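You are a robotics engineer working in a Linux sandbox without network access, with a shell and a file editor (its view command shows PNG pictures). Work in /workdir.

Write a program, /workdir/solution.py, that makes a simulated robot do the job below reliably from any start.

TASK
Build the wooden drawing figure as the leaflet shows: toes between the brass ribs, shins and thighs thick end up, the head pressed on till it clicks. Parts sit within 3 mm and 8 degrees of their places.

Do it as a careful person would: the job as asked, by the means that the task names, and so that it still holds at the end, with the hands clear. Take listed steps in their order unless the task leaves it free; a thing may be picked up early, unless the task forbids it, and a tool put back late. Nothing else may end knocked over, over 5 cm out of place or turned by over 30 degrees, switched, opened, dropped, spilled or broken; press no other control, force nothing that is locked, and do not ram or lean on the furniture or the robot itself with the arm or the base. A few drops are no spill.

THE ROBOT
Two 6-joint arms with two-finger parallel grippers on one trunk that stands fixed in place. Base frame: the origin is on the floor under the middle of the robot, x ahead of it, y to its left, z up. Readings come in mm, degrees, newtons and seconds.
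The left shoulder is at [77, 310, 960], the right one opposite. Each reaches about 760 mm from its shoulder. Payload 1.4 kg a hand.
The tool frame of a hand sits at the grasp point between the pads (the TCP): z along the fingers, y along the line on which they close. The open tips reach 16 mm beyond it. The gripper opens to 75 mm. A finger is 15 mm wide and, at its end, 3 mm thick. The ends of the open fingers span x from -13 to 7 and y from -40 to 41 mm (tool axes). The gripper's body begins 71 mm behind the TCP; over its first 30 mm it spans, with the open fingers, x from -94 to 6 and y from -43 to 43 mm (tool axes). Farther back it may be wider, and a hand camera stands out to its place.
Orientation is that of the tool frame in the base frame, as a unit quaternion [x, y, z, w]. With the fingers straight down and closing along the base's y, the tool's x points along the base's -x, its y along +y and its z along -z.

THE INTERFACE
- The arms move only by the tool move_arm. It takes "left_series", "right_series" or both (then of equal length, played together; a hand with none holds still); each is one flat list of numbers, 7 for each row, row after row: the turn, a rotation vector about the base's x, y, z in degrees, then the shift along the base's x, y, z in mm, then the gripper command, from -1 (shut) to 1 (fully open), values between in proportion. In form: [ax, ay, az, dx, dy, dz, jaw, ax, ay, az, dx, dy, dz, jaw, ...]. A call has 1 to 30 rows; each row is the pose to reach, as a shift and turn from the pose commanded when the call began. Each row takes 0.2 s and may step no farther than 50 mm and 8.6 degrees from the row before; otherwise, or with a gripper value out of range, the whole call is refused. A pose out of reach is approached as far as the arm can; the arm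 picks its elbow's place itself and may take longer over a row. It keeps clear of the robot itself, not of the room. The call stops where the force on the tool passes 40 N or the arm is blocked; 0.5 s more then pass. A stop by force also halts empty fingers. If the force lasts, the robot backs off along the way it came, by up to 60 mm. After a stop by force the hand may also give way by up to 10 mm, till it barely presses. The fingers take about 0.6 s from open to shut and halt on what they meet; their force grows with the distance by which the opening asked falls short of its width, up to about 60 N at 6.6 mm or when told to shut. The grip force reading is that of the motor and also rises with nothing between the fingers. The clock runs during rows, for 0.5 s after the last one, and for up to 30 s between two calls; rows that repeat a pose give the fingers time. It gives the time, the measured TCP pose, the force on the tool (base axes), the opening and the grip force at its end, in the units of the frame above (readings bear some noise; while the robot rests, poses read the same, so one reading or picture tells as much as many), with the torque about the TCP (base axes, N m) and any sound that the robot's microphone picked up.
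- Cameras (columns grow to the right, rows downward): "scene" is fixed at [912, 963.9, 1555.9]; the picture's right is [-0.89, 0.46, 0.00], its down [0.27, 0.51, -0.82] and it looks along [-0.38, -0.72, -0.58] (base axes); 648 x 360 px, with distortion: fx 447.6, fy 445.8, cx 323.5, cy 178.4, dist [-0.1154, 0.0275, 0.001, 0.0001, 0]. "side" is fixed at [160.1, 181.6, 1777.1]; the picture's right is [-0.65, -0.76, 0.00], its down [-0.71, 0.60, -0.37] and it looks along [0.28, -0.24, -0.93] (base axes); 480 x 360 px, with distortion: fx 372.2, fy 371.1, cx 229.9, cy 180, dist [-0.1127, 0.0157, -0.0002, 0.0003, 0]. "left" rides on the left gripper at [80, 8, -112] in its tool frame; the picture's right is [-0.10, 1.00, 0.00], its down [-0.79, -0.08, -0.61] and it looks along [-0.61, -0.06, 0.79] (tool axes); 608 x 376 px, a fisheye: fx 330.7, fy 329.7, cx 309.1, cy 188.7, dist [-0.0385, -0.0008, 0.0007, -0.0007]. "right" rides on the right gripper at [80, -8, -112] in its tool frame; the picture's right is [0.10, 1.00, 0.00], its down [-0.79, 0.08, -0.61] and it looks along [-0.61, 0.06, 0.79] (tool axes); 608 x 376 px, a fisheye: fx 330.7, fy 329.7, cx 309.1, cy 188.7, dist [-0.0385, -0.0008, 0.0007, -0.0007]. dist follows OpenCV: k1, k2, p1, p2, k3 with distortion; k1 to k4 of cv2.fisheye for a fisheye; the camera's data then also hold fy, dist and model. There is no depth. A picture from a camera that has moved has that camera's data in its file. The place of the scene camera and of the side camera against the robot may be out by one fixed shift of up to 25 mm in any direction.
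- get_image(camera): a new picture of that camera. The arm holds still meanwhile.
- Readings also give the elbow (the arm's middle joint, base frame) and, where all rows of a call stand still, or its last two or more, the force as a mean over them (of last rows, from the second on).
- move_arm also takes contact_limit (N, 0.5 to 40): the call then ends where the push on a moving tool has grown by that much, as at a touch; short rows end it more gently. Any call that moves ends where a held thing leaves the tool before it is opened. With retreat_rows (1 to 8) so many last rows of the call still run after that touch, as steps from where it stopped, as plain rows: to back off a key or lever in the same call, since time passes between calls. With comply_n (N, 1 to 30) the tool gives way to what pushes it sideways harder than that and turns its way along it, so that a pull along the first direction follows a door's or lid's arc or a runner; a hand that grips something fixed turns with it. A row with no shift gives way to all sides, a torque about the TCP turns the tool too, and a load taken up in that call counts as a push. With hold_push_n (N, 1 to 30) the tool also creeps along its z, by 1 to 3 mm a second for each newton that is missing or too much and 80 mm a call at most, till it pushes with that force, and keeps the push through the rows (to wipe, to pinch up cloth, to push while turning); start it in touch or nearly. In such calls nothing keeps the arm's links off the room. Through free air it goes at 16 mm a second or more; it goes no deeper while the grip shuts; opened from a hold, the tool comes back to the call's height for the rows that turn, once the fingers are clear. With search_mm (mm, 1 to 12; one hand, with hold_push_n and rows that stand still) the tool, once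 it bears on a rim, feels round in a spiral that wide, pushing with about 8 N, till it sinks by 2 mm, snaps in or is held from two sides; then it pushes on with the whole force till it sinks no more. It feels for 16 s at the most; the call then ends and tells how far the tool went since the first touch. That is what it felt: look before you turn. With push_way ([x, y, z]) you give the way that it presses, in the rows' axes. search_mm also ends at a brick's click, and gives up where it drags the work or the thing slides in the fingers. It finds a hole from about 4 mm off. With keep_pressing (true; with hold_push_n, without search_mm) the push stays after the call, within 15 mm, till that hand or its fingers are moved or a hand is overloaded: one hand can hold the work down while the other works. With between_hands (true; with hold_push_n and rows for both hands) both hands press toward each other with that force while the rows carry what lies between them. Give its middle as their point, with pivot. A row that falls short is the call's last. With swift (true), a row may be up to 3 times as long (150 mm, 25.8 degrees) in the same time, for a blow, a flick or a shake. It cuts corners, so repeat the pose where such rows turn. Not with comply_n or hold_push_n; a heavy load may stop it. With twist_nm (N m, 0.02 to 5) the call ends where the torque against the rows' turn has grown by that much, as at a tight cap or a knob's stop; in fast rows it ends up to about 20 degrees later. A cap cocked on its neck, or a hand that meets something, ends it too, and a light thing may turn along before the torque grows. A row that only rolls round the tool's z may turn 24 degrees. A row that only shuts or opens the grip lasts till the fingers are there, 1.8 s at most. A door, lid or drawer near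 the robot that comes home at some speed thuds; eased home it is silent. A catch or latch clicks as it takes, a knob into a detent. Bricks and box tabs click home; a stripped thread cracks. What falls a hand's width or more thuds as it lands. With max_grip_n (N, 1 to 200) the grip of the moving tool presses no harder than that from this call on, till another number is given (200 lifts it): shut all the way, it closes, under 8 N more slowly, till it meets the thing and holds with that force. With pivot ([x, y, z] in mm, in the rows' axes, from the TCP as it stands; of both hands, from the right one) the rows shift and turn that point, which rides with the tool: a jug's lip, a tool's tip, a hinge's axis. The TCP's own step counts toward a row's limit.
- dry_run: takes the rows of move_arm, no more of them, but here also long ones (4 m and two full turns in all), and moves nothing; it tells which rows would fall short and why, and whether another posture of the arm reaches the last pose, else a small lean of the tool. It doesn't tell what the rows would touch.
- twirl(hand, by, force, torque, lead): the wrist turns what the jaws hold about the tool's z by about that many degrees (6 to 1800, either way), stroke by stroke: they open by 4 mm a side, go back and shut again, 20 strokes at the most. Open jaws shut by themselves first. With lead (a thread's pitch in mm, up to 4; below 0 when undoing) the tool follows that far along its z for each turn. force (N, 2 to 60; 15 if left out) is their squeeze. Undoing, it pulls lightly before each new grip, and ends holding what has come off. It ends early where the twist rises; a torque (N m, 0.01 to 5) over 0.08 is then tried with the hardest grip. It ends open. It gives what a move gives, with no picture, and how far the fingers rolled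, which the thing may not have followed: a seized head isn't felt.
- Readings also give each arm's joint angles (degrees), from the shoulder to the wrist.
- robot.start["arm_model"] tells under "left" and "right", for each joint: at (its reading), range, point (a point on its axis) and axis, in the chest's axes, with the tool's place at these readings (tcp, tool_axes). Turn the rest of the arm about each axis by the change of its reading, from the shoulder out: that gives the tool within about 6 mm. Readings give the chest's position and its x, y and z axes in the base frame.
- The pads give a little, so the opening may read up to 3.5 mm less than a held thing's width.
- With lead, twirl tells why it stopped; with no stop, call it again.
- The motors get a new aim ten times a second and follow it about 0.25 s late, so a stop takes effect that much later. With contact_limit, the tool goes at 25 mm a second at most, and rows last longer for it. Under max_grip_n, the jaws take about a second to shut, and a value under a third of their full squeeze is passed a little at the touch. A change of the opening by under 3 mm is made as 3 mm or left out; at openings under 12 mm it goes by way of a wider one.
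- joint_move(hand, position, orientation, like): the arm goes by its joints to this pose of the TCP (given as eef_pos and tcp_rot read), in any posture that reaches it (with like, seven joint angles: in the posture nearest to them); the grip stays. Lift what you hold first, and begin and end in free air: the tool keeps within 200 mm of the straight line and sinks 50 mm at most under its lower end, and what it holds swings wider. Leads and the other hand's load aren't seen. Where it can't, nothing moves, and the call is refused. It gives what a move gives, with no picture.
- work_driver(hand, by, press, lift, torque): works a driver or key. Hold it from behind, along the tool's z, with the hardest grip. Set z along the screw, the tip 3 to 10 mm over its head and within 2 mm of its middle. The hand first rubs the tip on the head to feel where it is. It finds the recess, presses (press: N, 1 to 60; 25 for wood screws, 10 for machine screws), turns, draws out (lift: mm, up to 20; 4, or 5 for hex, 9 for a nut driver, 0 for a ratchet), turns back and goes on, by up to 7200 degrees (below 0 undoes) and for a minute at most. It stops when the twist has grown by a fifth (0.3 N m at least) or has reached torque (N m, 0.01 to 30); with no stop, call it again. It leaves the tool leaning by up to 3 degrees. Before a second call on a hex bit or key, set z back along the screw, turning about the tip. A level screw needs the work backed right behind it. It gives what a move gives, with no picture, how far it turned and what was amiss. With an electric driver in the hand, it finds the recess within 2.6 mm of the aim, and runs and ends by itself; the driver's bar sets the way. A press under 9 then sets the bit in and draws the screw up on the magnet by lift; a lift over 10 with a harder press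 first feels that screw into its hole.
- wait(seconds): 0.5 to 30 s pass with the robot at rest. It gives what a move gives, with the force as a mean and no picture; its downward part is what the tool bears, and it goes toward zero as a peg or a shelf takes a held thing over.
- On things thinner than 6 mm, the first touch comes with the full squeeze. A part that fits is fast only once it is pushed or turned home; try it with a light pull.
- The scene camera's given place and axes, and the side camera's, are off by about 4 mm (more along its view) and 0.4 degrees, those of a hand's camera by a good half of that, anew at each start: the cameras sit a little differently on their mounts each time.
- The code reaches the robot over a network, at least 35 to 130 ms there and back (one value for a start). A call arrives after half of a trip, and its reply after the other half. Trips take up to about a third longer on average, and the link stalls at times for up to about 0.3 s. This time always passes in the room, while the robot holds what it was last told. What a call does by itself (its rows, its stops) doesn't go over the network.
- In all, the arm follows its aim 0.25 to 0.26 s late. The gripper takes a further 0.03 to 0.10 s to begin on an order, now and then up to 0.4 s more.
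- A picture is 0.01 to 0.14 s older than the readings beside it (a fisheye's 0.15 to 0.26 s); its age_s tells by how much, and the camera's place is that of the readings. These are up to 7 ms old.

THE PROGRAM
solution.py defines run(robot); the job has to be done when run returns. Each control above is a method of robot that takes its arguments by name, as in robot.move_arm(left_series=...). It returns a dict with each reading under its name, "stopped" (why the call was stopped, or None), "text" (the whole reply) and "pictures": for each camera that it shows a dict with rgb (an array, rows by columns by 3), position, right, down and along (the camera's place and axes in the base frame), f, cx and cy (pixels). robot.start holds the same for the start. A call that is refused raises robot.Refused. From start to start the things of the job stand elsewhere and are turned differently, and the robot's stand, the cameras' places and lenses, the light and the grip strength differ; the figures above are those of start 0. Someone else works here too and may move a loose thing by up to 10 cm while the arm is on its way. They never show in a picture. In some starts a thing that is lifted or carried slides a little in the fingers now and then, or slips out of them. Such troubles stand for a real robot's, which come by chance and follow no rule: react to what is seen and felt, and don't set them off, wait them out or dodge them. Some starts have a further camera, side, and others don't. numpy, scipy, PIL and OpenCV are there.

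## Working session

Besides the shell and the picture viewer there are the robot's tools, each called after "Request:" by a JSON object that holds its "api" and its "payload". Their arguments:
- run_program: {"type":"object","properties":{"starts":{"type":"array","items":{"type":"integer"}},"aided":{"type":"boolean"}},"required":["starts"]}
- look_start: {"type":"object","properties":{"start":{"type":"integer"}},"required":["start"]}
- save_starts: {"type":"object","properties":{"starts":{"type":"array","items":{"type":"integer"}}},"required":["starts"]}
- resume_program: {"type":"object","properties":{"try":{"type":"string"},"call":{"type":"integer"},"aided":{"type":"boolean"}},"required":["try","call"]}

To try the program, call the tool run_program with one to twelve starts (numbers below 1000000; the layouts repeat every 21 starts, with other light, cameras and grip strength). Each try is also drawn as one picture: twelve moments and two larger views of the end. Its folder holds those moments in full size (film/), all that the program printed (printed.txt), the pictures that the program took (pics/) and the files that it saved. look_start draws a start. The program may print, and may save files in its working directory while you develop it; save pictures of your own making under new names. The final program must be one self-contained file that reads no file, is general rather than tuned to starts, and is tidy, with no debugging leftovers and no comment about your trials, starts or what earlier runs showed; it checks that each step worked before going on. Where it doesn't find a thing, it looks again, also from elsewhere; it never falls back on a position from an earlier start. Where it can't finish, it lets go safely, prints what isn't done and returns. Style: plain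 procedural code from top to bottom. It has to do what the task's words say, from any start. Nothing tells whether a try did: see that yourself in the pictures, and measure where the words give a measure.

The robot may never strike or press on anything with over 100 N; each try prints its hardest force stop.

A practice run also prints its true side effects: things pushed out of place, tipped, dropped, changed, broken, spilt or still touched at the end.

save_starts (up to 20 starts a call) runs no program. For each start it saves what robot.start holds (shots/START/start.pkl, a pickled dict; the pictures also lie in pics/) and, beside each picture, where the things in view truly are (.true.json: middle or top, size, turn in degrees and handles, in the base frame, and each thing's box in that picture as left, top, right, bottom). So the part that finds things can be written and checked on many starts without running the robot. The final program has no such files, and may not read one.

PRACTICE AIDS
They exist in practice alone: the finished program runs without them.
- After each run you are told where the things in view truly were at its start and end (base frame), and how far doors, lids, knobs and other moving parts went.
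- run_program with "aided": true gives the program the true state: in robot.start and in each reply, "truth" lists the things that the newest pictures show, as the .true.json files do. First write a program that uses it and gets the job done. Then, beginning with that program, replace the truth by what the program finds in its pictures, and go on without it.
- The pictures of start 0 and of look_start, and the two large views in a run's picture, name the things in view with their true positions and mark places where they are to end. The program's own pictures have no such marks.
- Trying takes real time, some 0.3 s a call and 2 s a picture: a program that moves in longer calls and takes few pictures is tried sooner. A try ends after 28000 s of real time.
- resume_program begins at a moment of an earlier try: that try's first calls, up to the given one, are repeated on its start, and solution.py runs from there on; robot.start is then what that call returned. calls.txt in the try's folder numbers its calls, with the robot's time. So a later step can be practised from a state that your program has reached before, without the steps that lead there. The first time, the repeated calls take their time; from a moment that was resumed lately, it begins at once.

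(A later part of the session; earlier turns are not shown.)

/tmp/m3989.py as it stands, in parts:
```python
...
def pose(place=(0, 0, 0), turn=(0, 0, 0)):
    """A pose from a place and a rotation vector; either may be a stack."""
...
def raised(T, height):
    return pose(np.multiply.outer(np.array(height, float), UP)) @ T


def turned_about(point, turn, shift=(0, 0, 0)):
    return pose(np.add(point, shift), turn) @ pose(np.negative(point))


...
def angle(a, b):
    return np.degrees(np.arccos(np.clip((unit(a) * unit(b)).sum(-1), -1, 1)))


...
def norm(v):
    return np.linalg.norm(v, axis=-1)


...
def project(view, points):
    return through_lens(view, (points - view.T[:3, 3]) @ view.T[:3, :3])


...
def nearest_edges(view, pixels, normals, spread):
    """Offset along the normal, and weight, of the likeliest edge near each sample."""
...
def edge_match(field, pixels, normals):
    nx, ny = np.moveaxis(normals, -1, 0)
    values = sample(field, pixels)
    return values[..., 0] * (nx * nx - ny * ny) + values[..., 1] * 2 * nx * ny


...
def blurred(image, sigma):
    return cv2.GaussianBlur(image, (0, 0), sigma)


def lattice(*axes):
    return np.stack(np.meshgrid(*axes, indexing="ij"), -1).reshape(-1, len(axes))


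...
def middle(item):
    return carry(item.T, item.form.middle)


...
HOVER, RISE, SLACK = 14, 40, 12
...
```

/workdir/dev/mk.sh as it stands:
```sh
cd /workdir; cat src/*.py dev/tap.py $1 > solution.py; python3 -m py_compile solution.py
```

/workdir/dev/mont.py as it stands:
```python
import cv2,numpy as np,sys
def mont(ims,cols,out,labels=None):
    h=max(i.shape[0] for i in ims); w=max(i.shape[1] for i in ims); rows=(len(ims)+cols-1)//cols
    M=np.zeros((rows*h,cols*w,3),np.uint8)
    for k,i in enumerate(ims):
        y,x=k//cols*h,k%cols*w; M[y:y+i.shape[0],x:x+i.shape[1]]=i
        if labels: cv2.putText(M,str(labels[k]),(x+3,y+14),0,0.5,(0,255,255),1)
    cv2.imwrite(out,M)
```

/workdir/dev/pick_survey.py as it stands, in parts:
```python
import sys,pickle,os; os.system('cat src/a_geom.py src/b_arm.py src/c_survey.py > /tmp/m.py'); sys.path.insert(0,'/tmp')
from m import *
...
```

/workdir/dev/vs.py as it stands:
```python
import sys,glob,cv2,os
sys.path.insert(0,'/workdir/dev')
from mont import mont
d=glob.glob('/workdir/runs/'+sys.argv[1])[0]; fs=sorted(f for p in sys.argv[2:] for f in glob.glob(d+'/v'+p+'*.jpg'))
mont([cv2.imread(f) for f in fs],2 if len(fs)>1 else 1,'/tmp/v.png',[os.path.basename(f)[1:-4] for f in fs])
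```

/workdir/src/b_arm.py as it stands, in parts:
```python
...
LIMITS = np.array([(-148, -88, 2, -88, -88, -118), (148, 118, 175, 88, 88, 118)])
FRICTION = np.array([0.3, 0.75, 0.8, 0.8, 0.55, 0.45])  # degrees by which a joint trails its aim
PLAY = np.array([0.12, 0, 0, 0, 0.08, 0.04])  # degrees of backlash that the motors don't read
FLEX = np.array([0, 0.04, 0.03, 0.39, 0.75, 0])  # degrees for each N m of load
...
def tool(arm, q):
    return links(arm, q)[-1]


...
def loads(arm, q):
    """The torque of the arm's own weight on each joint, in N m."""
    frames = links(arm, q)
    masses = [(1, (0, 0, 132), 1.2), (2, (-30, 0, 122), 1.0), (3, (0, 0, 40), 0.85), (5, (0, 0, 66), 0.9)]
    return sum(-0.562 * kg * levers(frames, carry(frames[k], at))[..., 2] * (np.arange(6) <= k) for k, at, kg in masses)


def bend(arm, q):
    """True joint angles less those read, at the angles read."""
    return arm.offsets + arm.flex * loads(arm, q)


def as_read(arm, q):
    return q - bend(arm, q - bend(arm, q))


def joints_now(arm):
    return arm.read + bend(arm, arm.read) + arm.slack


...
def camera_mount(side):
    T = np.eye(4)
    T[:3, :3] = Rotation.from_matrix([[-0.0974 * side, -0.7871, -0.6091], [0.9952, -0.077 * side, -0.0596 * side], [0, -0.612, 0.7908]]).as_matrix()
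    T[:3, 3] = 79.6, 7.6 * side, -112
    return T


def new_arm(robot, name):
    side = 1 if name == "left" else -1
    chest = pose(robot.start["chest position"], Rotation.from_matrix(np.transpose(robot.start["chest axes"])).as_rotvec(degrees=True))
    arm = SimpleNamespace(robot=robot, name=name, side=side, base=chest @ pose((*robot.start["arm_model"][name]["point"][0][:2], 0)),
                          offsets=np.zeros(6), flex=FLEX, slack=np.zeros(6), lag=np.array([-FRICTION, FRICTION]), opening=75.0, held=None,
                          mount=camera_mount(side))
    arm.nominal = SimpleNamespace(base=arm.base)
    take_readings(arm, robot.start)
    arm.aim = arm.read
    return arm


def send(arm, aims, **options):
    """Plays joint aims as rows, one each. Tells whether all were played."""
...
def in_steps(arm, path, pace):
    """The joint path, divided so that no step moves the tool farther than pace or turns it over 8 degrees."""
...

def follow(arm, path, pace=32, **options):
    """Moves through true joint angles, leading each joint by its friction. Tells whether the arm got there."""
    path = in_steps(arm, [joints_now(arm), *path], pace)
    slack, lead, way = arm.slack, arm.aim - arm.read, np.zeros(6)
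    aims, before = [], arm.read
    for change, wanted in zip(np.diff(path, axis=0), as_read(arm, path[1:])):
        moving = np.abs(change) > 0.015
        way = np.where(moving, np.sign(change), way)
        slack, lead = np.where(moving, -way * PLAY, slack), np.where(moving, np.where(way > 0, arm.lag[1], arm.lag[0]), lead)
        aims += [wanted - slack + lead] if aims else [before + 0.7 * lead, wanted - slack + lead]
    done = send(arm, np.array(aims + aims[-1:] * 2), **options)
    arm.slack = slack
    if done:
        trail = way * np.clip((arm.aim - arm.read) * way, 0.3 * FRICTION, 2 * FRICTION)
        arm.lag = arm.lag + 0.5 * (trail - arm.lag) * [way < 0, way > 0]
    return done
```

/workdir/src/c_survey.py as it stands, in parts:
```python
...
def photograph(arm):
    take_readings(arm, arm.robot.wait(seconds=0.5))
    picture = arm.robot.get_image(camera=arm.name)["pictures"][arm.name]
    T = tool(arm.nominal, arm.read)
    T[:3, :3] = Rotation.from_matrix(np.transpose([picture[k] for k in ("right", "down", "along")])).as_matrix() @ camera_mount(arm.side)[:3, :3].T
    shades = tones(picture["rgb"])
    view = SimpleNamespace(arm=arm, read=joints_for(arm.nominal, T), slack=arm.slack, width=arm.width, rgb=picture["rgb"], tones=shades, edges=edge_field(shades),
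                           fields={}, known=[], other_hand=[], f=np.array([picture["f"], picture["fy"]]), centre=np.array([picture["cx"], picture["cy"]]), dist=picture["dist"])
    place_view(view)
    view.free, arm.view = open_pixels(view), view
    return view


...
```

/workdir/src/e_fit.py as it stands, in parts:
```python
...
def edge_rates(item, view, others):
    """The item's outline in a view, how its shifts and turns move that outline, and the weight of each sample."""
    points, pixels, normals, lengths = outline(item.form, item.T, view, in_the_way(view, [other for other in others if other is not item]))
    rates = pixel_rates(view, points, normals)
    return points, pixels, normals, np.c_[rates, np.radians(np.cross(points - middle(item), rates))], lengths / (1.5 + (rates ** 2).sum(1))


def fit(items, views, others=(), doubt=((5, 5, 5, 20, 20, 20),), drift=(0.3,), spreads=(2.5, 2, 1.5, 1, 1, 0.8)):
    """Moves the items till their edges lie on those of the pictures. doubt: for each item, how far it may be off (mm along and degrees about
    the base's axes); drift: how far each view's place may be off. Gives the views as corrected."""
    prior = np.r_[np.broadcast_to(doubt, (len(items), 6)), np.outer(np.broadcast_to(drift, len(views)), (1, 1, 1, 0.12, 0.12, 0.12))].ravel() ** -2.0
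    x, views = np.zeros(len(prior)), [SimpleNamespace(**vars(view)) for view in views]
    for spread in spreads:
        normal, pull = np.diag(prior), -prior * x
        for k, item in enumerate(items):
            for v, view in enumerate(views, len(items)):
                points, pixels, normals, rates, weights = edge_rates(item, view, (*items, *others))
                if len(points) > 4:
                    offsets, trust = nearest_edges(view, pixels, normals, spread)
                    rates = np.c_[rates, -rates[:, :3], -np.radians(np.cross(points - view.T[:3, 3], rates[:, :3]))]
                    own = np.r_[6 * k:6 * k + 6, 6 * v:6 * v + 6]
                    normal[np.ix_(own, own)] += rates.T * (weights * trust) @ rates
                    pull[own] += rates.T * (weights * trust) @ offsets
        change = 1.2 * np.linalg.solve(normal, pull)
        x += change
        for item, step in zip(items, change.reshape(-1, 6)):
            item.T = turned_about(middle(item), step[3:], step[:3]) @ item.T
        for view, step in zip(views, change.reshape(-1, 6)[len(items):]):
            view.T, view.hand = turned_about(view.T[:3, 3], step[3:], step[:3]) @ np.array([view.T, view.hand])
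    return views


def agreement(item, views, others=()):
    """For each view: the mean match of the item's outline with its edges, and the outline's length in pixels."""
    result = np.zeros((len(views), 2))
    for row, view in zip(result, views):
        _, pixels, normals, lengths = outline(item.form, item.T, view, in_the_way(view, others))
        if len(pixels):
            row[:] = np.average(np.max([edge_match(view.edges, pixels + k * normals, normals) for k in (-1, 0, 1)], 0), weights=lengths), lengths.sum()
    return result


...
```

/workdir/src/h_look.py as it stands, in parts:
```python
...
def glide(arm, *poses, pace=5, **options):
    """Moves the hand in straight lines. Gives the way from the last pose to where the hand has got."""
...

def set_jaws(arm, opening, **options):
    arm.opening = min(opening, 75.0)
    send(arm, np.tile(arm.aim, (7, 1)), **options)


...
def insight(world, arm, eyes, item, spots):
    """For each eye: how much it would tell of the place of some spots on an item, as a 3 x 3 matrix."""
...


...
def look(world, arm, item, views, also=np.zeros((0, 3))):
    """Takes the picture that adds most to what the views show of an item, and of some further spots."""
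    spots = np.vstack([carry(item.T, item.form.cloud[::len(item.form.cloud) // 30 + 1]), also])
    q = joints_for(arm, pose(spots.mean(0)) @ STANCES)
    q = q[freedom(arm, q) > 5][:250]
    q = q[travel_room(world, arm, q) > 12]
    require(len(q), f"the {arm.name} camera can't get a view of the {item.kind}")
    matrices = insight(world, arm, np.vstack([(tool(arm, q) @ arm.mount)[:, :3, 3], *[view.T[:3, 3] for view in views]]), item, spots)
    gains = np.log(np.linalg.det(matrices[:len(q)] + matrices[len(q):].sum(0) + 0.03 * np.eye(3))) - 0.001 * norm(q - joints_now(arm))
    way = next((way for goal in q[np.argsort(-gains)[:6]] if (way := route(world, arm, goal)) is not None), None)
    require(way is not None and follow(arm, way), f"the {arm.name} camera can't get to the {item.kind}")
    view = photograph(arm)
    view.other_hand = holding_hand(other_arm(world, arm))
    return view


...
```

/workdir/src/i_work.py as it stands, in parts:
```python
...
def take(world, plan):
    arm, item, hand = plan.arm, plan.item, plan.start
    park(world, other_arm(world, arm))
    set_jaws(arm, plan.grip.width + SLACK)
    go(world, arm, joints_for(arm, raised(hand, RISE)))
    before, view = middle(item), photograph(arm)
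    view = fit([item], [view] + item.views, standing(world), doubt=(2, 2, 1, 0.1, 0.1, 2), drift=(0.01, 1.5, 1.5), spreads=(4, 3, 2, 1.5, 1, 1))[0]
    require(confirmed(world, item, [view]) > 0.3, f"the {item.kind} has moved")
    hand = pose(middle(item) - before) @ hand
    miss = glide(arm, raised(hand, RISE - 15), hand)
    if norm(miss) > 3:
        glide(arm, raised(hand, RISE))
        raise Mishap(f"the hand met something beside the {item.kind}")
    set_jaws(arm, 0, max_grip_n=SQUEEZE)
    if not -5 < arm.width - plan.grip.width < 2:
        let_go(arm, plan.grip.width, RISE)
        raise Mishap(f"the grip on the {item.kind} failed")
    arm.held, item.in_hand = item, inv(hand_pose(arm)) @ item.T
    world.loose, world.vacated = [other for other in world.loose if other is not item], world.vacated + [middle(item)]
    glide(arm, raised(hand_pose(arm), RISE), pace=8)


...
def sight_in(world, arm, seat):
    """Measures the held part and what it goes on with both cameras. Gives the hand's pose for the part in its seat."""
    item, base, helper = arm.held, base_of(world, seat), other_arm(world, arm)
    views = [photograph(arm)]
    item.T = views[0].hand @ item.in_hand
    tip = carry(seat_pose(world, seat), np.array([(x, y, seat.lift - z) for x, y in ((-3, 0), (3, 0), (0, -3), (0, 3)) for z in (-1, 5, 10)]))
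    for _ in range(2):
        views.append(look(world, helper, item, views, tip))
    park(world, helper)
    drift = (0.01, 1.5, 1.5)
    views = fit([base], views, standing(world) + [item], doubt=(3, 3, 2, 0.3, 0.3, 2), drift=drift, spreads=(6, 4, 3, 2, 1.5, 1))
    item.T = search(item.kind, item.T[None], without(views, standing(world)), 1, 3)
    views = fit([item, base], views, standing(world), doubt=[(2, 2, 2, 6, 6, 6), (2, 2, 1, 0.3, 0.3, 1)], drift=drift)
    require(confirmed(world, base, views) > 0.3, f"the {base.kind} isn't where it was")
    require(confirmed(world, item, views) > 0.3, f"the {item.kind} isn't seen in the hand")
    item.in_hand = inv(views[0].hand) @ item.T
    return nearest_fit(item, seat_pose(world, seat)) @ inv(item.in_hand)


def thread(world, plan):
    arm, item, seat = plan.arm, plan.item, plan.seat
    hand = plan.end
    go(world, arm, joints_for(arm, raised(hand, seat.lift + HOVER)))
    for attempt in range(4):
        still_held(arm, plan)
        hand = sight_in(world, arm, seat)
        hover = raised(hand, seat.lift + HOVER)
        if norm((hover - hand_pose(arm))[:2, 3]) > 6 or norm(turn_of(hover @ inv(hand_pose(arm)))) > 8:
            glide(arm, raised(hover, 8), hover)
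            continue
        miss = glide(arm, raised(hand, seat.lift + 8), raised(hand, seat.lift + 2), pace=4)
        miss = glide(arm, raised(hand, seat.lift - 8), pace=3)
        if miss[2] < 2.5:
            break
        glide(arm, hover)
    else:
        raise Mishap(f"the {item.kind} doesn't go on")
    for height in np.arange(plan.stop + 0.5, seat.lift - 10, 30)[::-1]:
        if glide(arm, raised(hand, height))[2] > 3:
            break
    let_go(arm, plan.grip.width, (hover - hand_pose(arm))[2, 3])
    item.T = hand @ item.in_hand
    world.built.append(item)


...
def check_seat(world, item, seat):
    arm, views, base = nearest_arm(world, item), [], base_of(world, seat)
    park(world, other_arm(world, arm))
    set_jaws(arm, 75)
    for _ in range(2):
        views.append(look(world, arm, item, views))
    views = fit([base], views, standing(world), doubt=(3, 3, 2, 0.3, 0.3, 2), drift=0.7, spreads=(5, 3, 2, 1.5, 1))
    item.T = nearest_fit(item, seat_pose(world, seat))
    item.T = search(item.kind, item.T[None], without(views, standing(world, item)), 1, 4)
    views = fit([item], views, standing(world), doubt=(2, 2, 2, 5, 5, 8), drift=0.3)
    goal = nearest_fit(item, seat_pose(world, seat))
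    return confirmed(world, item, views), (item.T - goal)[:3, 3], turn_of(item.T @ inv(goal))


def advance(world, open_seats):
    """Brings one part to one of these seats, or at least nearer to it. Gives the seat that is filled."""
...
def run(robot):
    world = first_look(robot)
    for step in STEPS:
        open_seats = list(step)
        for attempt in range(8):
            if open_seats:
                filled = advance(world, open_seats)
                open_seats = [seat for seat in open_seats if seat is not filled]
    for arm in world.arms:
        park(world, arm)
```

```bash
cd /workdir; python3 - <<'E'
p='src/b_arm.py'; s=open(p).read()
s=s.replace('''FRICTION = np.array([0.3, 0.75, 0.8, 0.8, 0.55, 0.45])  # degrees by which a joint trails its aim
''','''FRICTION = np.array([0.17, 0.38, 0.58, 0.78, 0.45, 0.35])  # degrees by which a joint trails its aim
DRAG, SAG = np.array([0, 0.055, 0, 0, 0, 0]), np.array([0, -0.02, 0, 0, 0, 0])  # what each N m of load adds to that: either way, and one way
''')
s=s.replace('''offsets=np.zeros(6), flex=FLEX, slack=np.zeros(6), lag=np.array([-FRICTION, FRICTION]), opening=75.0, held=None,
                          mount=camera_mount(side))''','''offsets=np.zeros(6), flex=FLEX, way=np.zeros(6), surplus=np.zeros(6), friction=np.array([FRICTION, FRICTION]),
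                          opening=75.0, held=None, mount=camera_mount(side))''')
s=s.replace("bend(arm, arm.read) + arm.slack","bend(arm, arm.read) - PLAY * arm.way")
a=s.index('def follow')
s=s[:a]+'''def trail(arm, way, load):
    return way * (np.where(way > 0, *arm.friction) + DRAG * np.abs(load)) + SAG * load


def follow(arm, path, pace=32, **options):
    """Moves through true joint angles, leading each joint by its friction; slow moves learn what that is. Tells whether the arm got there."""
    path, aims, before = in_steps(arm, [joints_now(arm), *path], pace), [], arm.read
    for change, wanted, load in zip(np.diff(path, axis=0), as_read(arm, path[1:]), loads(arm, path[1:])):
        way = np.where(np.abs(change) > 0.015, np.sign(change), arm.way)
        arm.way, arm.surplus = way, arm.surplus * (way == arm.way) * np.exp(-np.abs(change) / 6)
        lead = trail(arm, way, load) + arm.surplus
        aims += [wanted + PLAY * way + lead] if aims else [before + 0.7 * lead, wanted + PLAY * way + lead]
    done = send(arm, np.array(aims + aims[-1:] * 2), **options)
    surplus = np.clip(arm.aim - arm.read - trail(arm, way, load), -0.5, 0.5) * (done and pace <= 10)
    lesson = 0.15 * surplus * (way * (arm.read - before) > 0.15)
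    arm.friction, arm.surplus = arm.friction + way * lesson * [way > 0, way < 0], surplus - lesson
    return done
'''
open(p,'w').write(s)
p='src/c_survey.py'; s=open(p).read()
s=s.replace("slack=arm.slack","slack=-PLAY * arm.way")
open(p,'w').write(s)

p='src/e_fit.py'; s=open(p).read()
a=s.index('def fit('); b=s.index('def agreement')
s=s[:a]+'''def offset_of(item, view, others, reach):
    """The shift across the line of sight, of up to reach mm, with which an item's outline fits a view best."""
    points, pixels, normals, _, weights = edge_rates(item, view, others)
    shifts = lattice(*[np.arange(-reach, reach + 0.1, 0.5)] * 2) @ np.linalg.svd([middle(item) - view.T[:3, 3]])[2][1:]
    moved = pixels + np.tensordot(shifts, project(view, points + np.eye(3)[:, None]) - pixels, 1)
    return shifts[((edge_match(blurred(view.edges, 1), moved, normals) @ weights) * (1 - 0.1 * (norm(shifts) / reach) ** 2)).argmax()]


def fit(items, views, others=(), doubt=((5, 5, 5, 20, 20, 20),), drift=(0.3,), spreads=(2.5, 2, 1.5, 1, 1, 0.8), reach=0):
    """Moves the items till their edges lie on those of the pictures. doubt: for each item, how far it may be off (mm along and degrees about
    the base's axes); drift: how far each view's place may be off; reach: how far to seek the first item. Gives the views as corrected."""
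    prior = np.r_[np.broadcast_to(doubt, (len(items), 6)), np.outer(np.broadcast_to(drift, len(views)), (1, 1, 1, 0.12, 0.12, 0.12))].ravel() ** -2.0
    x, views, others = np.zeros(len(prior)), [SimpleNamespace(**vars(view)) for view in views], (*items, *others)
    for view, own in zip(views, x.reshape(-1, 6)[len(items):] if reach else []):
        own[:3] = -offset_of(items[0], view, others, reach)
        view.T, view.hand = pose(own[:3]) @ np.array([view.T, view.hand])
    for spread in spreads:
        normal, pull = np.diag(prior), -prior * x
        for k, item in enumerate(items):
            for v, view in enumerate(views, len(items)):
                points, pixels, normals, rates, weights = edge_rates(item, view, others)
                if len(points) > 4:
                    offsets, trust = nearest_edges(view, pixels, normals, spread)
                    rates = np.c_[rates, -rates[:, :3], -np.radians(np.cross(points - view.T[:3, 3], rates[:, :3]))]
                    own = np.r_[6 * k:6 * k + 6, 6 * v:6 * v + 6]
                    normal[np.ix_(own, own)] += rates.T * (weights * trust) @ rates
                    pull[own] += rates.T * (weights * trust) @ offsets
        change = np.linalg.solve(normal, pull)
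        x += change
        for item, step in zip(items, change.reshape(-1, 6)):
            item.T = turned_about(middle(item), step[3:], step[:3]) @ item.T
        for view, step in zip(views, change.reshape(-1, 6)[len(items):]):
            view.T, view.hand = turned_about(view.T[:3, 3], step[3:], step[:3]) @ np.array([view.T, view.hand])
    return views


'''+s[b:]
open(p,'w').write(s)

p='src/h_look.py'; s=open(p).read()
s=s.replace('''    matrices = insight(world, arm, np.vstack([(tool(arm, q) @ arm.mount)[:, :3, 3], *[view.T[:3, 3] for view in views]]), item, spots)
    gains = np.log(np.linalg.det(matrices[:len(q)] + matrices[len(q):].sum(0) + 0.03 * np.eye(3))) - 0.001 * norm(q - joints_now(arm))
''','''    eyes = np.vstack([(tool(arm, q) @ arm.mount)[:, :3, 3], *[view.T[:3, 3] for view in views]])
    matrices, ways = insight(world, arm, eyes, item, spots), eyes - spots.mean(0)
    gains = np.log(np.linalg.det(matrices[:len(q)] + matrices[len(q):].sum(0) + 0.03 * np.eye(3))) - 0.001 * norm(q - joints_now(arm))
    gains -= 2 * (angle(ways[:len(q), None], ways[len(q):]) < 25).any(1)
''')
s=s.replace('''def set_jaws''','''def settle(arm, T, within):
    """Repeats a glide till the hand is that near its pose, sideways. Gives the way from that pose to the hand."""
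    for _ in range(5):
        miss = glide(arm, T, pace=3)
        if norm(miss[:2]) < within:
            break
    return miss


def set_jaws''')
open(p,'w').write(s)

p='src/i_work.py'; s=open(p).read()
s=s.replace("drift=(0.01, 1.5, 1.5), spreads=(4, 3, 2, 1.5, 1, 1))[0]","drift=(0.01, 1.5, 1.5), reach=5)[0]")
s=s.replace('''    miss = glide(arm, raised(hand, RISE - 15), hand)
    if norm(miss) > 3:''','''    glide(arm, raised(hand, 20))
    settle(arm, raised(hand, 7), 1.2)
    if norm(glide(arm, hand)) > 3.5:''')
s=s.replace("drift=drift, spreads=(6, 4, 3, 2, 1.5, 1))","drift=drift, reach=7)")
s=s.replace("drift=0.7, spreads=(5, 3, 2, 1.5, 1))","drift=0.7, reach=7)")
s=s.replace('''        miss = glide(arm, raised(hand, seat.lift + 8), raised(hand, seat.lift + 2), pace=4)
        miss = glide(arm, raised(hand, seat.lift - 8), pace=3)
        if miss[2] < 2.5:''','''        glide(arm, raised(hand, seat.lift + 7), pace=4)
        settle(arm, raised(hand, seat.lift + 2), 0.7)
        if glide(arm, raised(hand, seat.lift - 8), pace=3)[2] < 3:''')
s=s.replace('''            if open_seats:
                filled = advance(world, open_seats)
                open_seats = [seat for seat in open_seats if seat is not filled]''','''            if open_seats:
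                filled = advance(world, open_seats)
                open_seats = [seat for seat in open_seats if seat is not filled]''')
open(p,'w').write(s)
E
sh dev/mk.sh
```

```text
(no output)
```

Request:
{"api": "run_program", "payload": {"starts": [2,3,5,6]}}

```text
start 2: the program ran to its end; ended at 164 s after 92 calls; force stops 0; side effects: none; picture: runs/016_start2/film.png
truly, at the start (base frame, mm): figure stand middle [517.0, -97.0, 817.0], turned 175.0 degrees; wooden foot middle [404.0, -133.0, 738.0], turned 150.0 degrees; wooden foot middle [606.0, 197.0, 747.0], turned 51.0 degrees; wooden shin middle [460.0, 85.0, 759.0], turned -90.0 degrees; wooden shin middle [528.0, 193.0, 759.0], turned 28.0 degrees; small joint ball middle [524.0, 307.0, 736.0], turned 97.0 degrees; small joint ball middle [565.0, 135.0, 745.0], turned -166.0 degrees; wooden thigh middle [600.0, 85.0, 766.0], turned -90.0 degrees; wooden thigh middle [460.0, 145.0, 766.0], turned -90.0 degrees; small joint ball middle [627.0, 271.0, 736.0], turned 25.0 degrees; small joint ball middle [368.0, 169.0, 736.0], turned -141.0 degrees; wooden pelvis middle [442.0, -200.0, 781.0], turned -2.0 degrees; large waist ball middle [336.0, -350.0, 738.0], turned 144.0 degrees; wooden chest middle [462.0, -320.0, 768.0], turned 101.0 degrees; wooden arm middle [536.0, -454.0, 811.0], turned -98.0 degrees; wooden arm middle [543.0, -399.0, 811.0], turned 82.0 degrees
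truly, at the end (base frame, mm): figure stand middle [517.0, -97.0, 817.0], turned 175.0 degrees; wooden foot middle [404.0, -133.0, 738.0], turned 150.0 degrees; wooden foot middle [606.0, 197.0, 747.0], turned 51.0 degrees; wooden shin middle [460.0, 85.0, 759.0], turned -90.0 degrees; wooden shin middle [528.0, 193.0, 759.0], turned 28.0 degrees; small joint ball middle [524.0, 307.0, 736.0], turned 97.0 degrees; small joint ball middle [565.0, 135.0, 745.0], turned -166.0 degrees; wooden thigh middle [600.0, 85.0, 766.0], turned -90.0 degrees; wooden thigh middle [460.0, 145.0, 766.0], turned -90.0 degrees; small joint ball middle [627.0, 271.0, 736.0], turned 25.0 degrees; wooden pelvis middle [442.0, -200.0, 781.0], turned -2.0 degrees; large waist ball middle [336.0, -350.0, 738.0], turned 144.0 degrees; wooden chest middle [462.0, -320.0, 768.0], turned 101.0 degrees; wooden arm middle [536.0, -454.0, 811.0], turned -98.0 degrees; wooden arm middle [543.0, -399.0, 811.0], turned 82.0 degrees; wooden head middle [572.0, -277.0, 752.0], turned -171.0 degrees
ame)(**k)
             ~~~~~~~~~~~~~~~~~~^^^^^
           ~~~~~~~~~~~~^^
Refused: row 14 steps farther than a row can; nothing moved

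start 3: the program ran to its end; ended at 832 s after 370 calls; force stops 0; side effects: fig shin is still touched; picture: runs/016_start3/film.png
truly, at the start (base frame, mm): figure stand middle [486.0, -14.0, 817.0], turned -21.0 degrees; wooden foot middle [422.0, 196.0, 747.0], turned 28.0 degrees; wooden foot middle [495.0, 381.0, 738.0], turned -157.0 degrees; wooden shin middle [360.0, 185.0, 759.0], turned -90.0 degrees; wooden shin middle [430.0, 305.0, 759.0], turned -90.0 degrees; small joint ball middle [295.0, -51.0, 736.0], turned 19.0 degrees; small joint ball middle [312.0, 27.0, 736.0], turned 39.0 degrees; wooden thigh middle [500.0, 185.0, 766.0], turned -90.0 degrees; wooden thigh middle [346.0, 260.0, 766.0], turned 41.0 degrees; small joint ball middle [572.0, 130.0, 736.0], turned 111.0 degrees; small joint ball middle [280.0, 192.0, 736.0], turned -16.0 degrees; wooden pelvis middle [381.0, -256.0, 790.0], turned 10.0 degrees; large waist ball middle [414.0, -355.0, 747.0], turned -140.0 degrees; wooden chest middle [336.0, -324.0, 768.0], turned -33.0 degrees; wooden arm middle [485.0, -355.0, 811.0], turned -103.0 degrees; wooden arm middle [497.0, -302.0, 811.0], turned 77.0 degrees
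truly, at the end (base frame, mm): figure stand middle [486.0, -14.0, 817.0], turned -21.0 degrees; wooden foot middle [464.0, -21.0, 756.0], turned -20.0 degrees; wooden foot middle [498.0, -33.0, 756.0], turned -21.0 degrees; wooden shin middle [469.0, -8.0, 784.0], turned -72.0 degrees; wooden shin middle [501.0, -20.0, 936.0], turned -54.0 degrees; small joint ball middle [295.0, -51.0, 736.0], turned 19.0 degrees; small joint ball middle [312.0, 27.0, 736.0], turned 39.0 degrees; wooden thigh middle [500.0, 185.0, 766.0], turned -90.0 degrees; wooden thigh middle [346.0, 259.0, 766.0], turned 41.0 degrees; small joint ball middle [572.0, 130.0, 736.0], turned 111.0 degrees; small joint ball middle [280.0, 192.0, 736.0], turned -16.0 degrees; wooden pelvis middle [381.0, -256.0, 790.0], turned 10.0 degrees; large waist ball middle [414.0, -355.0, 747.0], turned -140.0 degrees; wooden chest middle [336.0, -324.0, 768.0], turned -33.0 degrees; wooden arm middle [485.0, -355.0, 811.0], turned -103.0 degrees; wooden arm middle [497.0, -302.0, 811.0], turned 77.0 degrees
on.py", line 1453, in g
    try: r = f(*a, **k)
             ~^^^^^^^^^
  File "solution.py", line 1385, in advance
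    thread(world, plan)
    ~~~~~~^^^^^^^^^^^^^
  File "solution.py", line 1338, in thread
    raise Mishap(f"the {item.kind} doesn't go on")
<run_path>.Mishap: the shin doesn't go on

start 5: the program ran to its end; ended at 237 s after 115 calls; force stops 0; side effects: fig foot is still touched; picture: runs/016_start5/film.png
truly, at the start (base frame, mm): figure stand middle [449.0, -69.0, 817.0], turned -87.0 degrees; wooden foot middle [350.0, 44.0, 738.0], turned -57.0 degrees; wooden foot middle [330.0, -33.0, 738.0], turned 12.0 degrees; wooden shin middle [419.0, 150.0, 759.0], turned -91.0 degrees; wooden shin middle [492.0, 268.0, 759.0], turned -91.0 degrees; small joint ball middle [335.0, -102.0, 736.0], turned -149.0 degrees; small joint ball middle [568.0, 216.0, 745.0], turned 140.0 degrees; wooden thigh middle [571.0, 141.0, 766.0], turned 92.0 degrees; wooden thigh middle [420.0, 210.0, 766.0], turned -91.0 degrees; small joint ball middle [474.0, 362.0, 736.0], turned -114.0 degrees; small joint ball middle [564.0, 68.0, 745.0], turned -27.0 degrees; wooden pelvis middle [607.0, -193.0, 781.0], turned -95.0 degrees; large waist ball middle [319.0, -318.0, 738.0], turned -152.0 degrees; wooden chest middle [404.0, -245.0, 768.0], turned -70.0 degrees; wooden arm middle [540.0, -383.0, 811.0], turned -90.0 degrees; wooden arm middle [540.0, -328.0, 811.0], turned 90.0 degrees
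truly, at the end (base frame, mm): figure stand middle [535.0, -50.0, 817.0], turned -83.0 degrees; wooden foot middle [433.0, -50.0, 926.0], turned -84.0 degrees; wooden foot middle [330.0, -33.0, 738.0], turned 12.0 degrees; wooden shin middle [419.0, 150.0, 759.0], turned -91.0 degrees; wooden shin middle [492.0, 268.0, 759.0], turned -91.0 degrees; small joint ball middle [335.0, -102.0, 736.0], turned -149.0 degrees; small joint ball middle [568.0, 216.0, 745.0], turned 140.0 degrees; wooden thigh middle [571.0, 141.0, 766.0], turned 92.0 degrees; wooden thigh middle [420.0, 210.0, 766.0], turned -91.0 degrees; small joint ball middle [474.0, 362.0, 736.0], turned -114.0 degrees; small joint ball middle [564.0, 68.0, 745.0], turned -27.0 degrees; wooden pelvis middle [607.0, -193.0, 781.0], turned -95.0 degrees; large waist ball middle [319.0, -318.0, 738.0], turned -152.0 degrees; wooden chest middle [404.0, -245.0, 768.0], turned -70.0 degrees; wooden arm middle [540.0, -383.0, 811.0], turned -90.0 degrees; wooden arm middle [540.0, -328.0, 811.0], turned 90.0 degrees
ht_in
    require(confirmed(world, base, views) > 0.3, f"the {base.kind} isn't where it was")
    ~~~~~~~^^^^^^^^^^^^^^^^^^^^^^^^^^^^^^^^^^^^^^^^^^^^^^^^^^^^^^^^^^^^^^^^^^^^^^^^^^^^
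  File "solution.py", line 1152, in require
    raise Mishap(trouble)
<run_path>.Mishap: the stand isn't where it was

start 6: the program ran to its end; ended at 189 s after 99 calls; force stops 0; side effects: none; picture: runs/016_start6/film.png
truly, at the start (base frame, mm): figure stand middle [477.0, -118.0, 817.0], turned -63.0 degrees; wooden foot middle [337.0, -35.0, 738.0], turned -122.0 degrees; wooden foot middle [346.0, 205.0, 738.0], turned 97.0 degrees; wooden shin middle [410.0, 85.0, 759.0], turned -90.0 degrees; wooden shin middle [480.0, 205.0, 759.0], turned -90.0 degrees; small joint ball middle [433.0, 224.0, 745.0], turned -169.0 degrees; small joint ball middle [480.0, 286.0, 736.0], turned -27.0 degrees; wooden thigh middle [550.0, 85.0, 766.0], turned -90.0 degrees; wooden thigh middle [429.0, 136.0, 766.0], turned 31.0 degrees; small joint ball middle [538.0, 149.0, 745.0], turned -113.0 degrees; small joint ball middle [586.0, 276.0, 736.0], turned -118.0 degrees; wooden pelvis middle [335.0, -184.0, 781.0], turned -76.0 degrees; large waist ball middle [483.0, -406.0, 747.0], turned 129.0 degrees; wooden chest middle [337.0, -382.0, 759.0], turned 116.0 degrees; wooden arm middle [552.0, -485.0, 811.0], turned -98.0 degrees; wooden arm middle [559.0, -431.0, 811.0], turned 82.0 degrees
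truly, at the end (base frame, mm): figure stand middle [477.0, -118.0, 817.0], turned -63.0 degrees; wooden foot middle [337.0, -35.0, 738.0], turned -122.0 degrees; wooden foot middle [346.0, 205.0, 738.0], turned 97.0 degrees; wooden shin middle [410.0, 85.0, 759.0], turned -90.0 degrees; wooden shin middle [480.0, 205.0, 759.0], turned -90.0 degrees; small joint ball middle [433.0, 224.0, 745.0], turned -169.0 degrees; small joint ball middle [480.0, 286.0, 736.0], turned -27.0 degrees; wooden thigh middle [550.0, 85.0, 766.0], turned -90.0 degrees; wooden thigh middle [429.0, 136.0, 766.0], turned 31.0 degrees; small joint ball middle [538.0, 149.0, 745.0], turned -113.0 degrees; small joint ball middle [586.0, 276.0, 736.0], turned -118.0 degrees; wooden pelvis middle [335.0, -184.0, 781.0], turned -76.0 degrees; large waist ball middle [483.0, -406.0, 747.0], turned 129.0 degrees; wooden chest middle [337.0, -382.0, 759.0], turned 116.0 degrees; wooden arm middle [552.0, -485.0, 811.0], turned -98.0 degrees; wooden arm middle [559.0, -431.0, 811.0], turned 82.0 degrees
(arm, way), f"the {arm.name} camera can't get to the {item.kind}")
    ~~~~~~~^^^^^^^^^^^^^^^^^^^^^^^^^^^^^^^^^^^^^^^^^^^^^^^^^^^^^^^^^^^^^^^^^^^^^^^^^^^^^^^^^^^^^^^^^^^^^
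  File "solution.py", line 1152, in require
    raise Mishap(trouble)
<run_path>.Mishap: the right camera can't get to the foot
```

```bash
cd /workdir; cat > dev/tr.sh <<'E'
# tr.sh run first last : compact trace
f=$(ls -d /workdir/runs/$1)/trace.txt
grep -v '^ *\(File\|try:\|~\|\^\)' $f | awk -v a=${2:-0} -v b=${3:-99999} '{n=$1+0; if ($1 ~ /^[0-9]+$/) k=n; if (k>=a && k<=b) print}' | sed -e 's/np.float64//; s/array//g; s/  */ /g; s/\[ /[/g' | cut -c1-170 | awk '/glide to z/{sub(/^ */,""); s=s" | "$5" "$7" "$8" "$9; next} {if(s)print "    "s; s=""; print} END{if(s)print s}'
E
sh dev/tr.sh 016_start3; sh dev/tr.sh 016_start6 | tail -20; sh dev/tr.sh 016_start2 | tail -12
```

```text
 89 == advance foot 2
 95 examine foot conf 0.69 [409.1 204.5 736.9] tilt 0.4 hd 27.4 low 2.4 [71 68]
 95 take foot left pitch 48>48 w 45 stop 56 cost 5.7 seat [447.6 -21.6 757.8]
 99 take foot conf 0.70 [408.3 203.8 736.7] tilt 0.0 hd 27.1 low 2.3 [73]
     | 771.0 [-0.4 1.5 -0.7] | 758.0 [-1.6 0.5 -0.9] | 758.0 [-1.6 0.5 -0.8] | 758.0 [-0.3 1.1 0.7] | 751.0 [1.7 -0.9 2. | 793.2 [-0.4 -0.4 -0.1]
 106 width 43.7
 116 sight_in stand conf 0.58 [478. -20.7 725.4] tilt 0.7 hd -23.9 low -0.8 [49 63 64]
 116 sight_in foot conf 0.49 [458.8 -11.6 913.1] tilt 3.3 hd -24.4 low 186.6 [62 46 16]
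 116 in hand [-0.1 -3.1 -0.9] [0.2 -3.1 0.2] fix [3.7 -1.5 2. ] [-0.7 3.3 0.4]
     | 923.5 [-1.3 -0.2 -1.6] | 918.5 [-0.1 0.2 -0.3] | 908.5 [0.9 -0.5 8.2] | 930.5 [0.8 0.5 -0.2]
 129 sight_in stand conf 0.60 [476.5 -20.7 726.4] tilt 0.9 hd -23.8 low -0.0 [51 64 66]
 129 sight_in foot conf 0.49 [463.8 -14.2 914.2] tilt 4.4 hd -24.3 low 187.9 [54 56 41]
 129 in hand [-1.6 -0.9 2. ] [-0.7 4.5 1. ] fix [-4.5 1.7 0.8] [-2.9 -3.4 0.5]
     | 924.3 [0.3 0.7 1.3] | 919.3 [0.7 -0.3 -0.7] | 919.3 [-0.4 -0.3 0.5] | 909.3 [2.8 -3.7 8.5] | 931.3 [-0.1 0.3 -0.6]
 143 sight_in stand conf 0.60 [476.7 -21. 726.6] tilt 0.8 hd -23.9 low 0.2 [52 66 65]
 143 sight_in foot conf 0.53 [460.2 -12.9 914.9] tilt 1.0 hd -23.7 low 189.3 [56 47 60]
 143 in hand [-0. -0.1 0.2] [-0. 0.5 0. ] fix [0.1 -0.5 0.7] [-0.1 -0.2 -0.2]
     | 924.6 [-0.8 0.2 -2.4] | 919.6 [-0.5 -0.6 0.7] | 919.6 [-0.2 -0.4 -1.1] | 909.6 [1.1 0.1 4.1] | 931.6 [-0.7 -0.7 -1.1]
 157 sight_in stand conf 0.59 [476. -20.5 726.2] tilt 0.8 hd -23.5 low -0.1 [49 66 63]
 157 sight_in foot conf 0.53 [459.9 -14.3 914.7] tilt 0.9 hd -23.4 low 189.1 [56 53 55]
 157 in hand [-0.1 0.1 0.3] [-0.3 0.4 -0.3] fix [-0.3 1.1 0.5] [-0.1 -0.1 -0.1]
     | 924.3 [-1.8 -1. -0.7] | 919.3 [0.2 0.8 -1.6] | 919.3 [1. 0.2 0.4] | 919.3 [-0.6 -0. 0.4] | 909.3 [1.2 -0.1 2. | 906.1 [1.5 0.2 0.4] | 876.1 [1.2 0.4 1.3] | 846.1 [1.1 0.1 0.5] | 816.1 [1. 0. 1.3] | 928.8 [-0.8 0. -0.5]
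 177 check_seat foot conf 0.60 [460.2 -13.4 744.9] tilt 1.5 hd -22.2 low 19.3 [58 64]
 177 SEAT foot ((0.5993670615654175), ([-0.1, -0.4, 0.6]), ([-0.4, -1.4, -0.3]))
 177 == advance foot 1
 185 examine foot conf 0.55 [493.9 362.3 727.5] tilt 1.4 hd -157.7 low 1.9 [60 49]
 185 take foot left pitch 0>0 w 18 stop 0 cost 4.2 REST [427.7 132.5 751.9]
 190 take foot conf 0.66 [495.6 363.6 727.7] tilt 0.0 hd -157.7 low 2.3 [68]
     | 765.2 [-3.7 -1.2 -2.8] | 752.2 [-1. 1.1 -0.8] | 752.2 [3.8 0.2 1.4] | 752.2 [0.1 -0.2 0.7] | 745.2 [-2. 0.2 -0.4] | 783.3 [0.7 0. -0.6]
 197 width 16.7
     | 751.9 [-0.4 -0.3 0.8] | 792.7 [0.7 0.4 0.4]
 201 == advance foot 1
 207 examine foot conf 0.64 [429.5 137.1 737.1] tilt 2.3 hd -20.2 low 2.3 [71 59]
 207 take foot right pitch 54>54 w 18 stop 40 cost 2.1 seat [489.2 -37.6 757.8]
 213 take foot conf 0.66 [428.4 136.7 735.6] tilt 0.0 hd -20.2 low 1.2 [67]
     | 769.0 [-0.9 0.1 0.9] | 756.0 [0.2 1.1 0.4] | 749.0 [-0.6 0.5 0.8] | 789.6 [0. -0.9 -1.1]
 218 width 16.5
 228 sight_in stand conf 0.57 [476.2 -22.7 727. ] tilt 0.1 hd -21.5 low 1.5 [57 60 55]
 228 sight_in foot conf 0.57 [491.2 -30.2 914.1] tilt 0.5 hd -22.7 low 188.6 [54 50 70]
 228 in hand [2.2 0.5 -2.9] [0.6 -0.7 0.2] fix [1.9 0.8 1.9] [0.5 0. 1.1]
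     | 923.1 [-0.5 0.5 -1.4] | 918.1 [-0.8 -0.2 -1.8] | 918.1 [-0.3 -2. -0.8] | 918.1 [1.2 0.4 0.9] | 918.1 [-2.2 -0.8 -2.8] | 918.1 [1.4 0.4 2.5] | 908.1 [-1.3 -0.1 -1.1] | 889.0 [-0.1 0.4 -0.7] | 859.0 [-0.2 -0.2 0.3] | 829.0 [-0.8 0.3 0.1] | 799.0 [-0.2 -0.1 -0.3] | 930.1 [-0.7 -0.4 -0.9]
 248 check_seat foot conf 0.55 [493.7 -25. 744.4] tilt 0.7 hd -21.9 low 18.6 [60 51]
 248 SEAT foot ((0.5450504556617125), ([0.1, 0.2, 1. ]), ([0.4, -0.8, -0.4]))
 248 == advance shin 2
 256 examine shin conf 0.73 [353.2 181.9 735.6] tilt 0.3 hd 6.5 low 1.1 [75 74]
 256 take shin right pitch 60>60 w 17.4 stop 0 cost 0.3 seat [457.4 -16.2 790.9]
 262 take shin conf 0.69 [352.7 180.9 735.6] tilt 0.0 hd 6.6 low 1.2 [72]
     | 787.4 [-0.4 0.6 -0.8] | 774.4 [-0.5 -0.8 -0.4] | 767.4 [1.2 1.5 1.8] | 810.3 [0.3 -0.3 -0.3]
 267 width 16.5
 279 sight_in stand conf 0.54 [477.6 -19.7 727. ] tilt 0.1 hd -21.6 low 1.4 [54 52 57]
 279 sight_in shin conf 0.63 [458.2 -14.4 912.8] tilt 0.8 hd 24.9 low 187.3 [63 67 66]
 279 in hand [-0.4 0.4 -0.2] [-0.7 -0. -0.9] fix [2.4 0.9 3.2] [0.8 -0.1 0. ]
     | 943.2 [-0. 0.2 -0.8] | 938.2 [-0.6 0.2 0.5] | 928.2 [-0.5 0.4 0.1] | 914.7 [-0.3 -0.1 -0.3] | 884.7 [-0.8 0.3 -0.6] | 854.7 [-0.3 0.1 -0.1] | 824.7 [0. -0.1 -0.6] | 794.7 [-1. -0.3 -0.4] | 950.1 [-0.1 -0.3 0.1]
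 296 check_seat shin conf 0.61 [459.2 -14.4 759.9] tilt 0.9 hd 27.5 low 34.4 [65 61]
 296 SEAT shin ((0.6141584032772411), ([-1. , -1.5, 0.9]), ([0.9, 0.3, 0. ]))
 296 == advance shin 1
 304 examine shin conf 0.73 [423.1 299.7 735.8] tilt 0.6 hd -9.8 low 1.4 [73 75]
 304 take shin left pitch 60>60 w 17.4 stop 58 cost 1.6 seat [489. -24. 790.9]
 308 take shin conf 0.68 [424.1 300.7 735.9] tilt 0.0 hd -9.4 low 1.4 [71]
     | 787.7 [-0.3 0.9 -1.7] | 774.7 [0.6 -0.1 1.3] | 767.7 [-1.3 -0.5 -1. | 807.6 [-2. -0.7 -0.4]
 313 width 16.5
 323 sight_in stand conf 0.61 [476.1 -21. 726.4] tilt 0.6 hd -21.3 low 0.3 [49 60 71]
 323 sight_in shin conf 0.67 [492.8 -27.4 917.2] tilt 0.4 hd 28.5 low 191.7 [68 71 65]
 323 in hand [-0.5 0.1 0.6] [-3.6 0.5 -2. ] fix [0.4 0.1 -1.9] [0.1 0.3 0.1]
     | 939.8 [-0.2 0.6 0.2] | 934.8 [0. -0.5 -0.3] | 924.8 [0.5 -0. 4.5] | 946.8 [-0.6 0.6 -1.8]
 336 sight_in stand conf 0.56 [475. -20.3 726.6] tilt 0.9 hd -21.1 low 0.1 [54 59 56]
 336 sight_in shin conf 0.69 [492.9 -26.9 913.7] tilt 0.9 hd 30.9 low 188.2 [70 69 78]
 336 in hand [-0.4 0.1 0.4] [-2.1 0.2 -1.5] fix [-0.7 0.4 1.6] [0.1 0.1 -0. ]
     | 939.7 [0.1 -0.6 0.7] | 934.7 [-0.7 -0.2 -0.1] | 934.7 [0.1 -0.3 -1.5] | 924.7 [1.5 -1. 5.5] | 946.7 [-0.6 1. -1.3]
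 350 sight_in stand conf 0.62 [475.3 -20.9 726.4] tilt 1.0 hd -21.4 low -0.1 [58 60 68]
 350 sight_in shin conf 0.66 [491.8 -25.6 914.1] tilt 0.9 hd 33.3 low 188.6 [69 68 66]
 350 in hand [-0. 0.1 0.1] [-2.2 -0.1 -1.2] fix [0.8 -1.6 1.1] [0.1 0.1 0.1]
     | 939.7 [1.3 0.2 0.4] | 934.7 [-0.3 -0.5 1.2] | 924.7 [1.1 -1.7 7.1] | 946.7 [-0.1 0. -0.9]
 363 sight_in stand conf 0.60 [475.2 -21.6 726.4] tilt 1.2 hd -21.0 low -0.3 [49 64 64]
 363 sight_in shin conf 0.68 [492.3 -27.2 914.6] tilt 1.7 hd 32.3 low 189.0 [70 70 70]
 363 in hand [-0.1 0.1 0.1] [1.1 0.1 -0. ] fix [-0.1 -0.4 0.7] [0.2 -0.4 0.1]
     | 939.6 [0.3 0.4 -2.1] | 934.6 [-1.3 0.5 -1.1] | 934.6 [-1.1 0.6 -1.6] | 934.6 [1. -1. 3.2] | 934.6 [-1. 0.5 -1.8] | 934.6 [-0.4 0.6 -0.6] | 924.6 [2. -1. 6.9] | 946.6 [-0.4 1. -1.4]
 371 Traceback (most recent call last):
 filled = advance(world, open_seats)
 thread(world, plan)
 raise Mishap(f"the {item.kind} doesn't go on")
<run_path>.Mishap: the shin doesn't go on

 371 real 438 cpu 79 {'photograph': 3, 'search': 16, 'fit': 3, 'first_look': 34, 'route': 23, 'look': 23, 'confirmed': 0, 'plan_move': 9, 'glide': 1, 'take': 3, 'sight_in
 89 == advance foot 2
 95 examine foot conf 0.67 [324. 197.5 724.7] tilt 1.6 hd 96.5 low 2.1 [72 62]
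 100 !! None right hand out of reach, approached as far as the arm can: row 10 (row 10: the arm would meet the robot's body; short by 2.0 mm and 8.0 degrees)
 100 Traceback (most recent call last):
 filled = advance(world, open_seats)
 examine(world, item)
 views.append(look(world, arm, item, views))
 require(way is not None and follow(arm, way), f"the {arm.name} camera can't get to the {item.kind}")
 raise Mishap(trouble)
<run_path>.Mishap: the right camera can't get to the foot

 100 real 137 cpu 37 {'photograph': 1, 'search': 14, 'fit': 1, 'first_look': 35, 'route': 1, 'look': 1, 'confirmed': 0, 'plan_move': 0, 'advance': 2}
 93 Traceback (most recent call last):
 filled = advance(world, open_seats)
 examine(world, item)
 views.append(look(world, arm, item, views))
 require(way is not None and follow(arm, way), f"the {arm.name} camera can't get to the {item.kind}")
 done = send(arm, np.(aims + aims[-1:] * 2), **options)
 reply = arm.robot.move_arm(**{arm.name + "_series": rows.ravel().tolist()}, **options)
Refused: row 14 steps farther than a row can; nothing moved

 93 real 128 cpu 35 {'photograph': 1, 'search': 14, 'fit': 1, 'first_look': 34, 'route': 0, 'look': 0, 'advance': 0}
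```

```bash
cd /workdir; python3 dev/vs.py 016_start3 '*sight'
```

```text
(no output)
```

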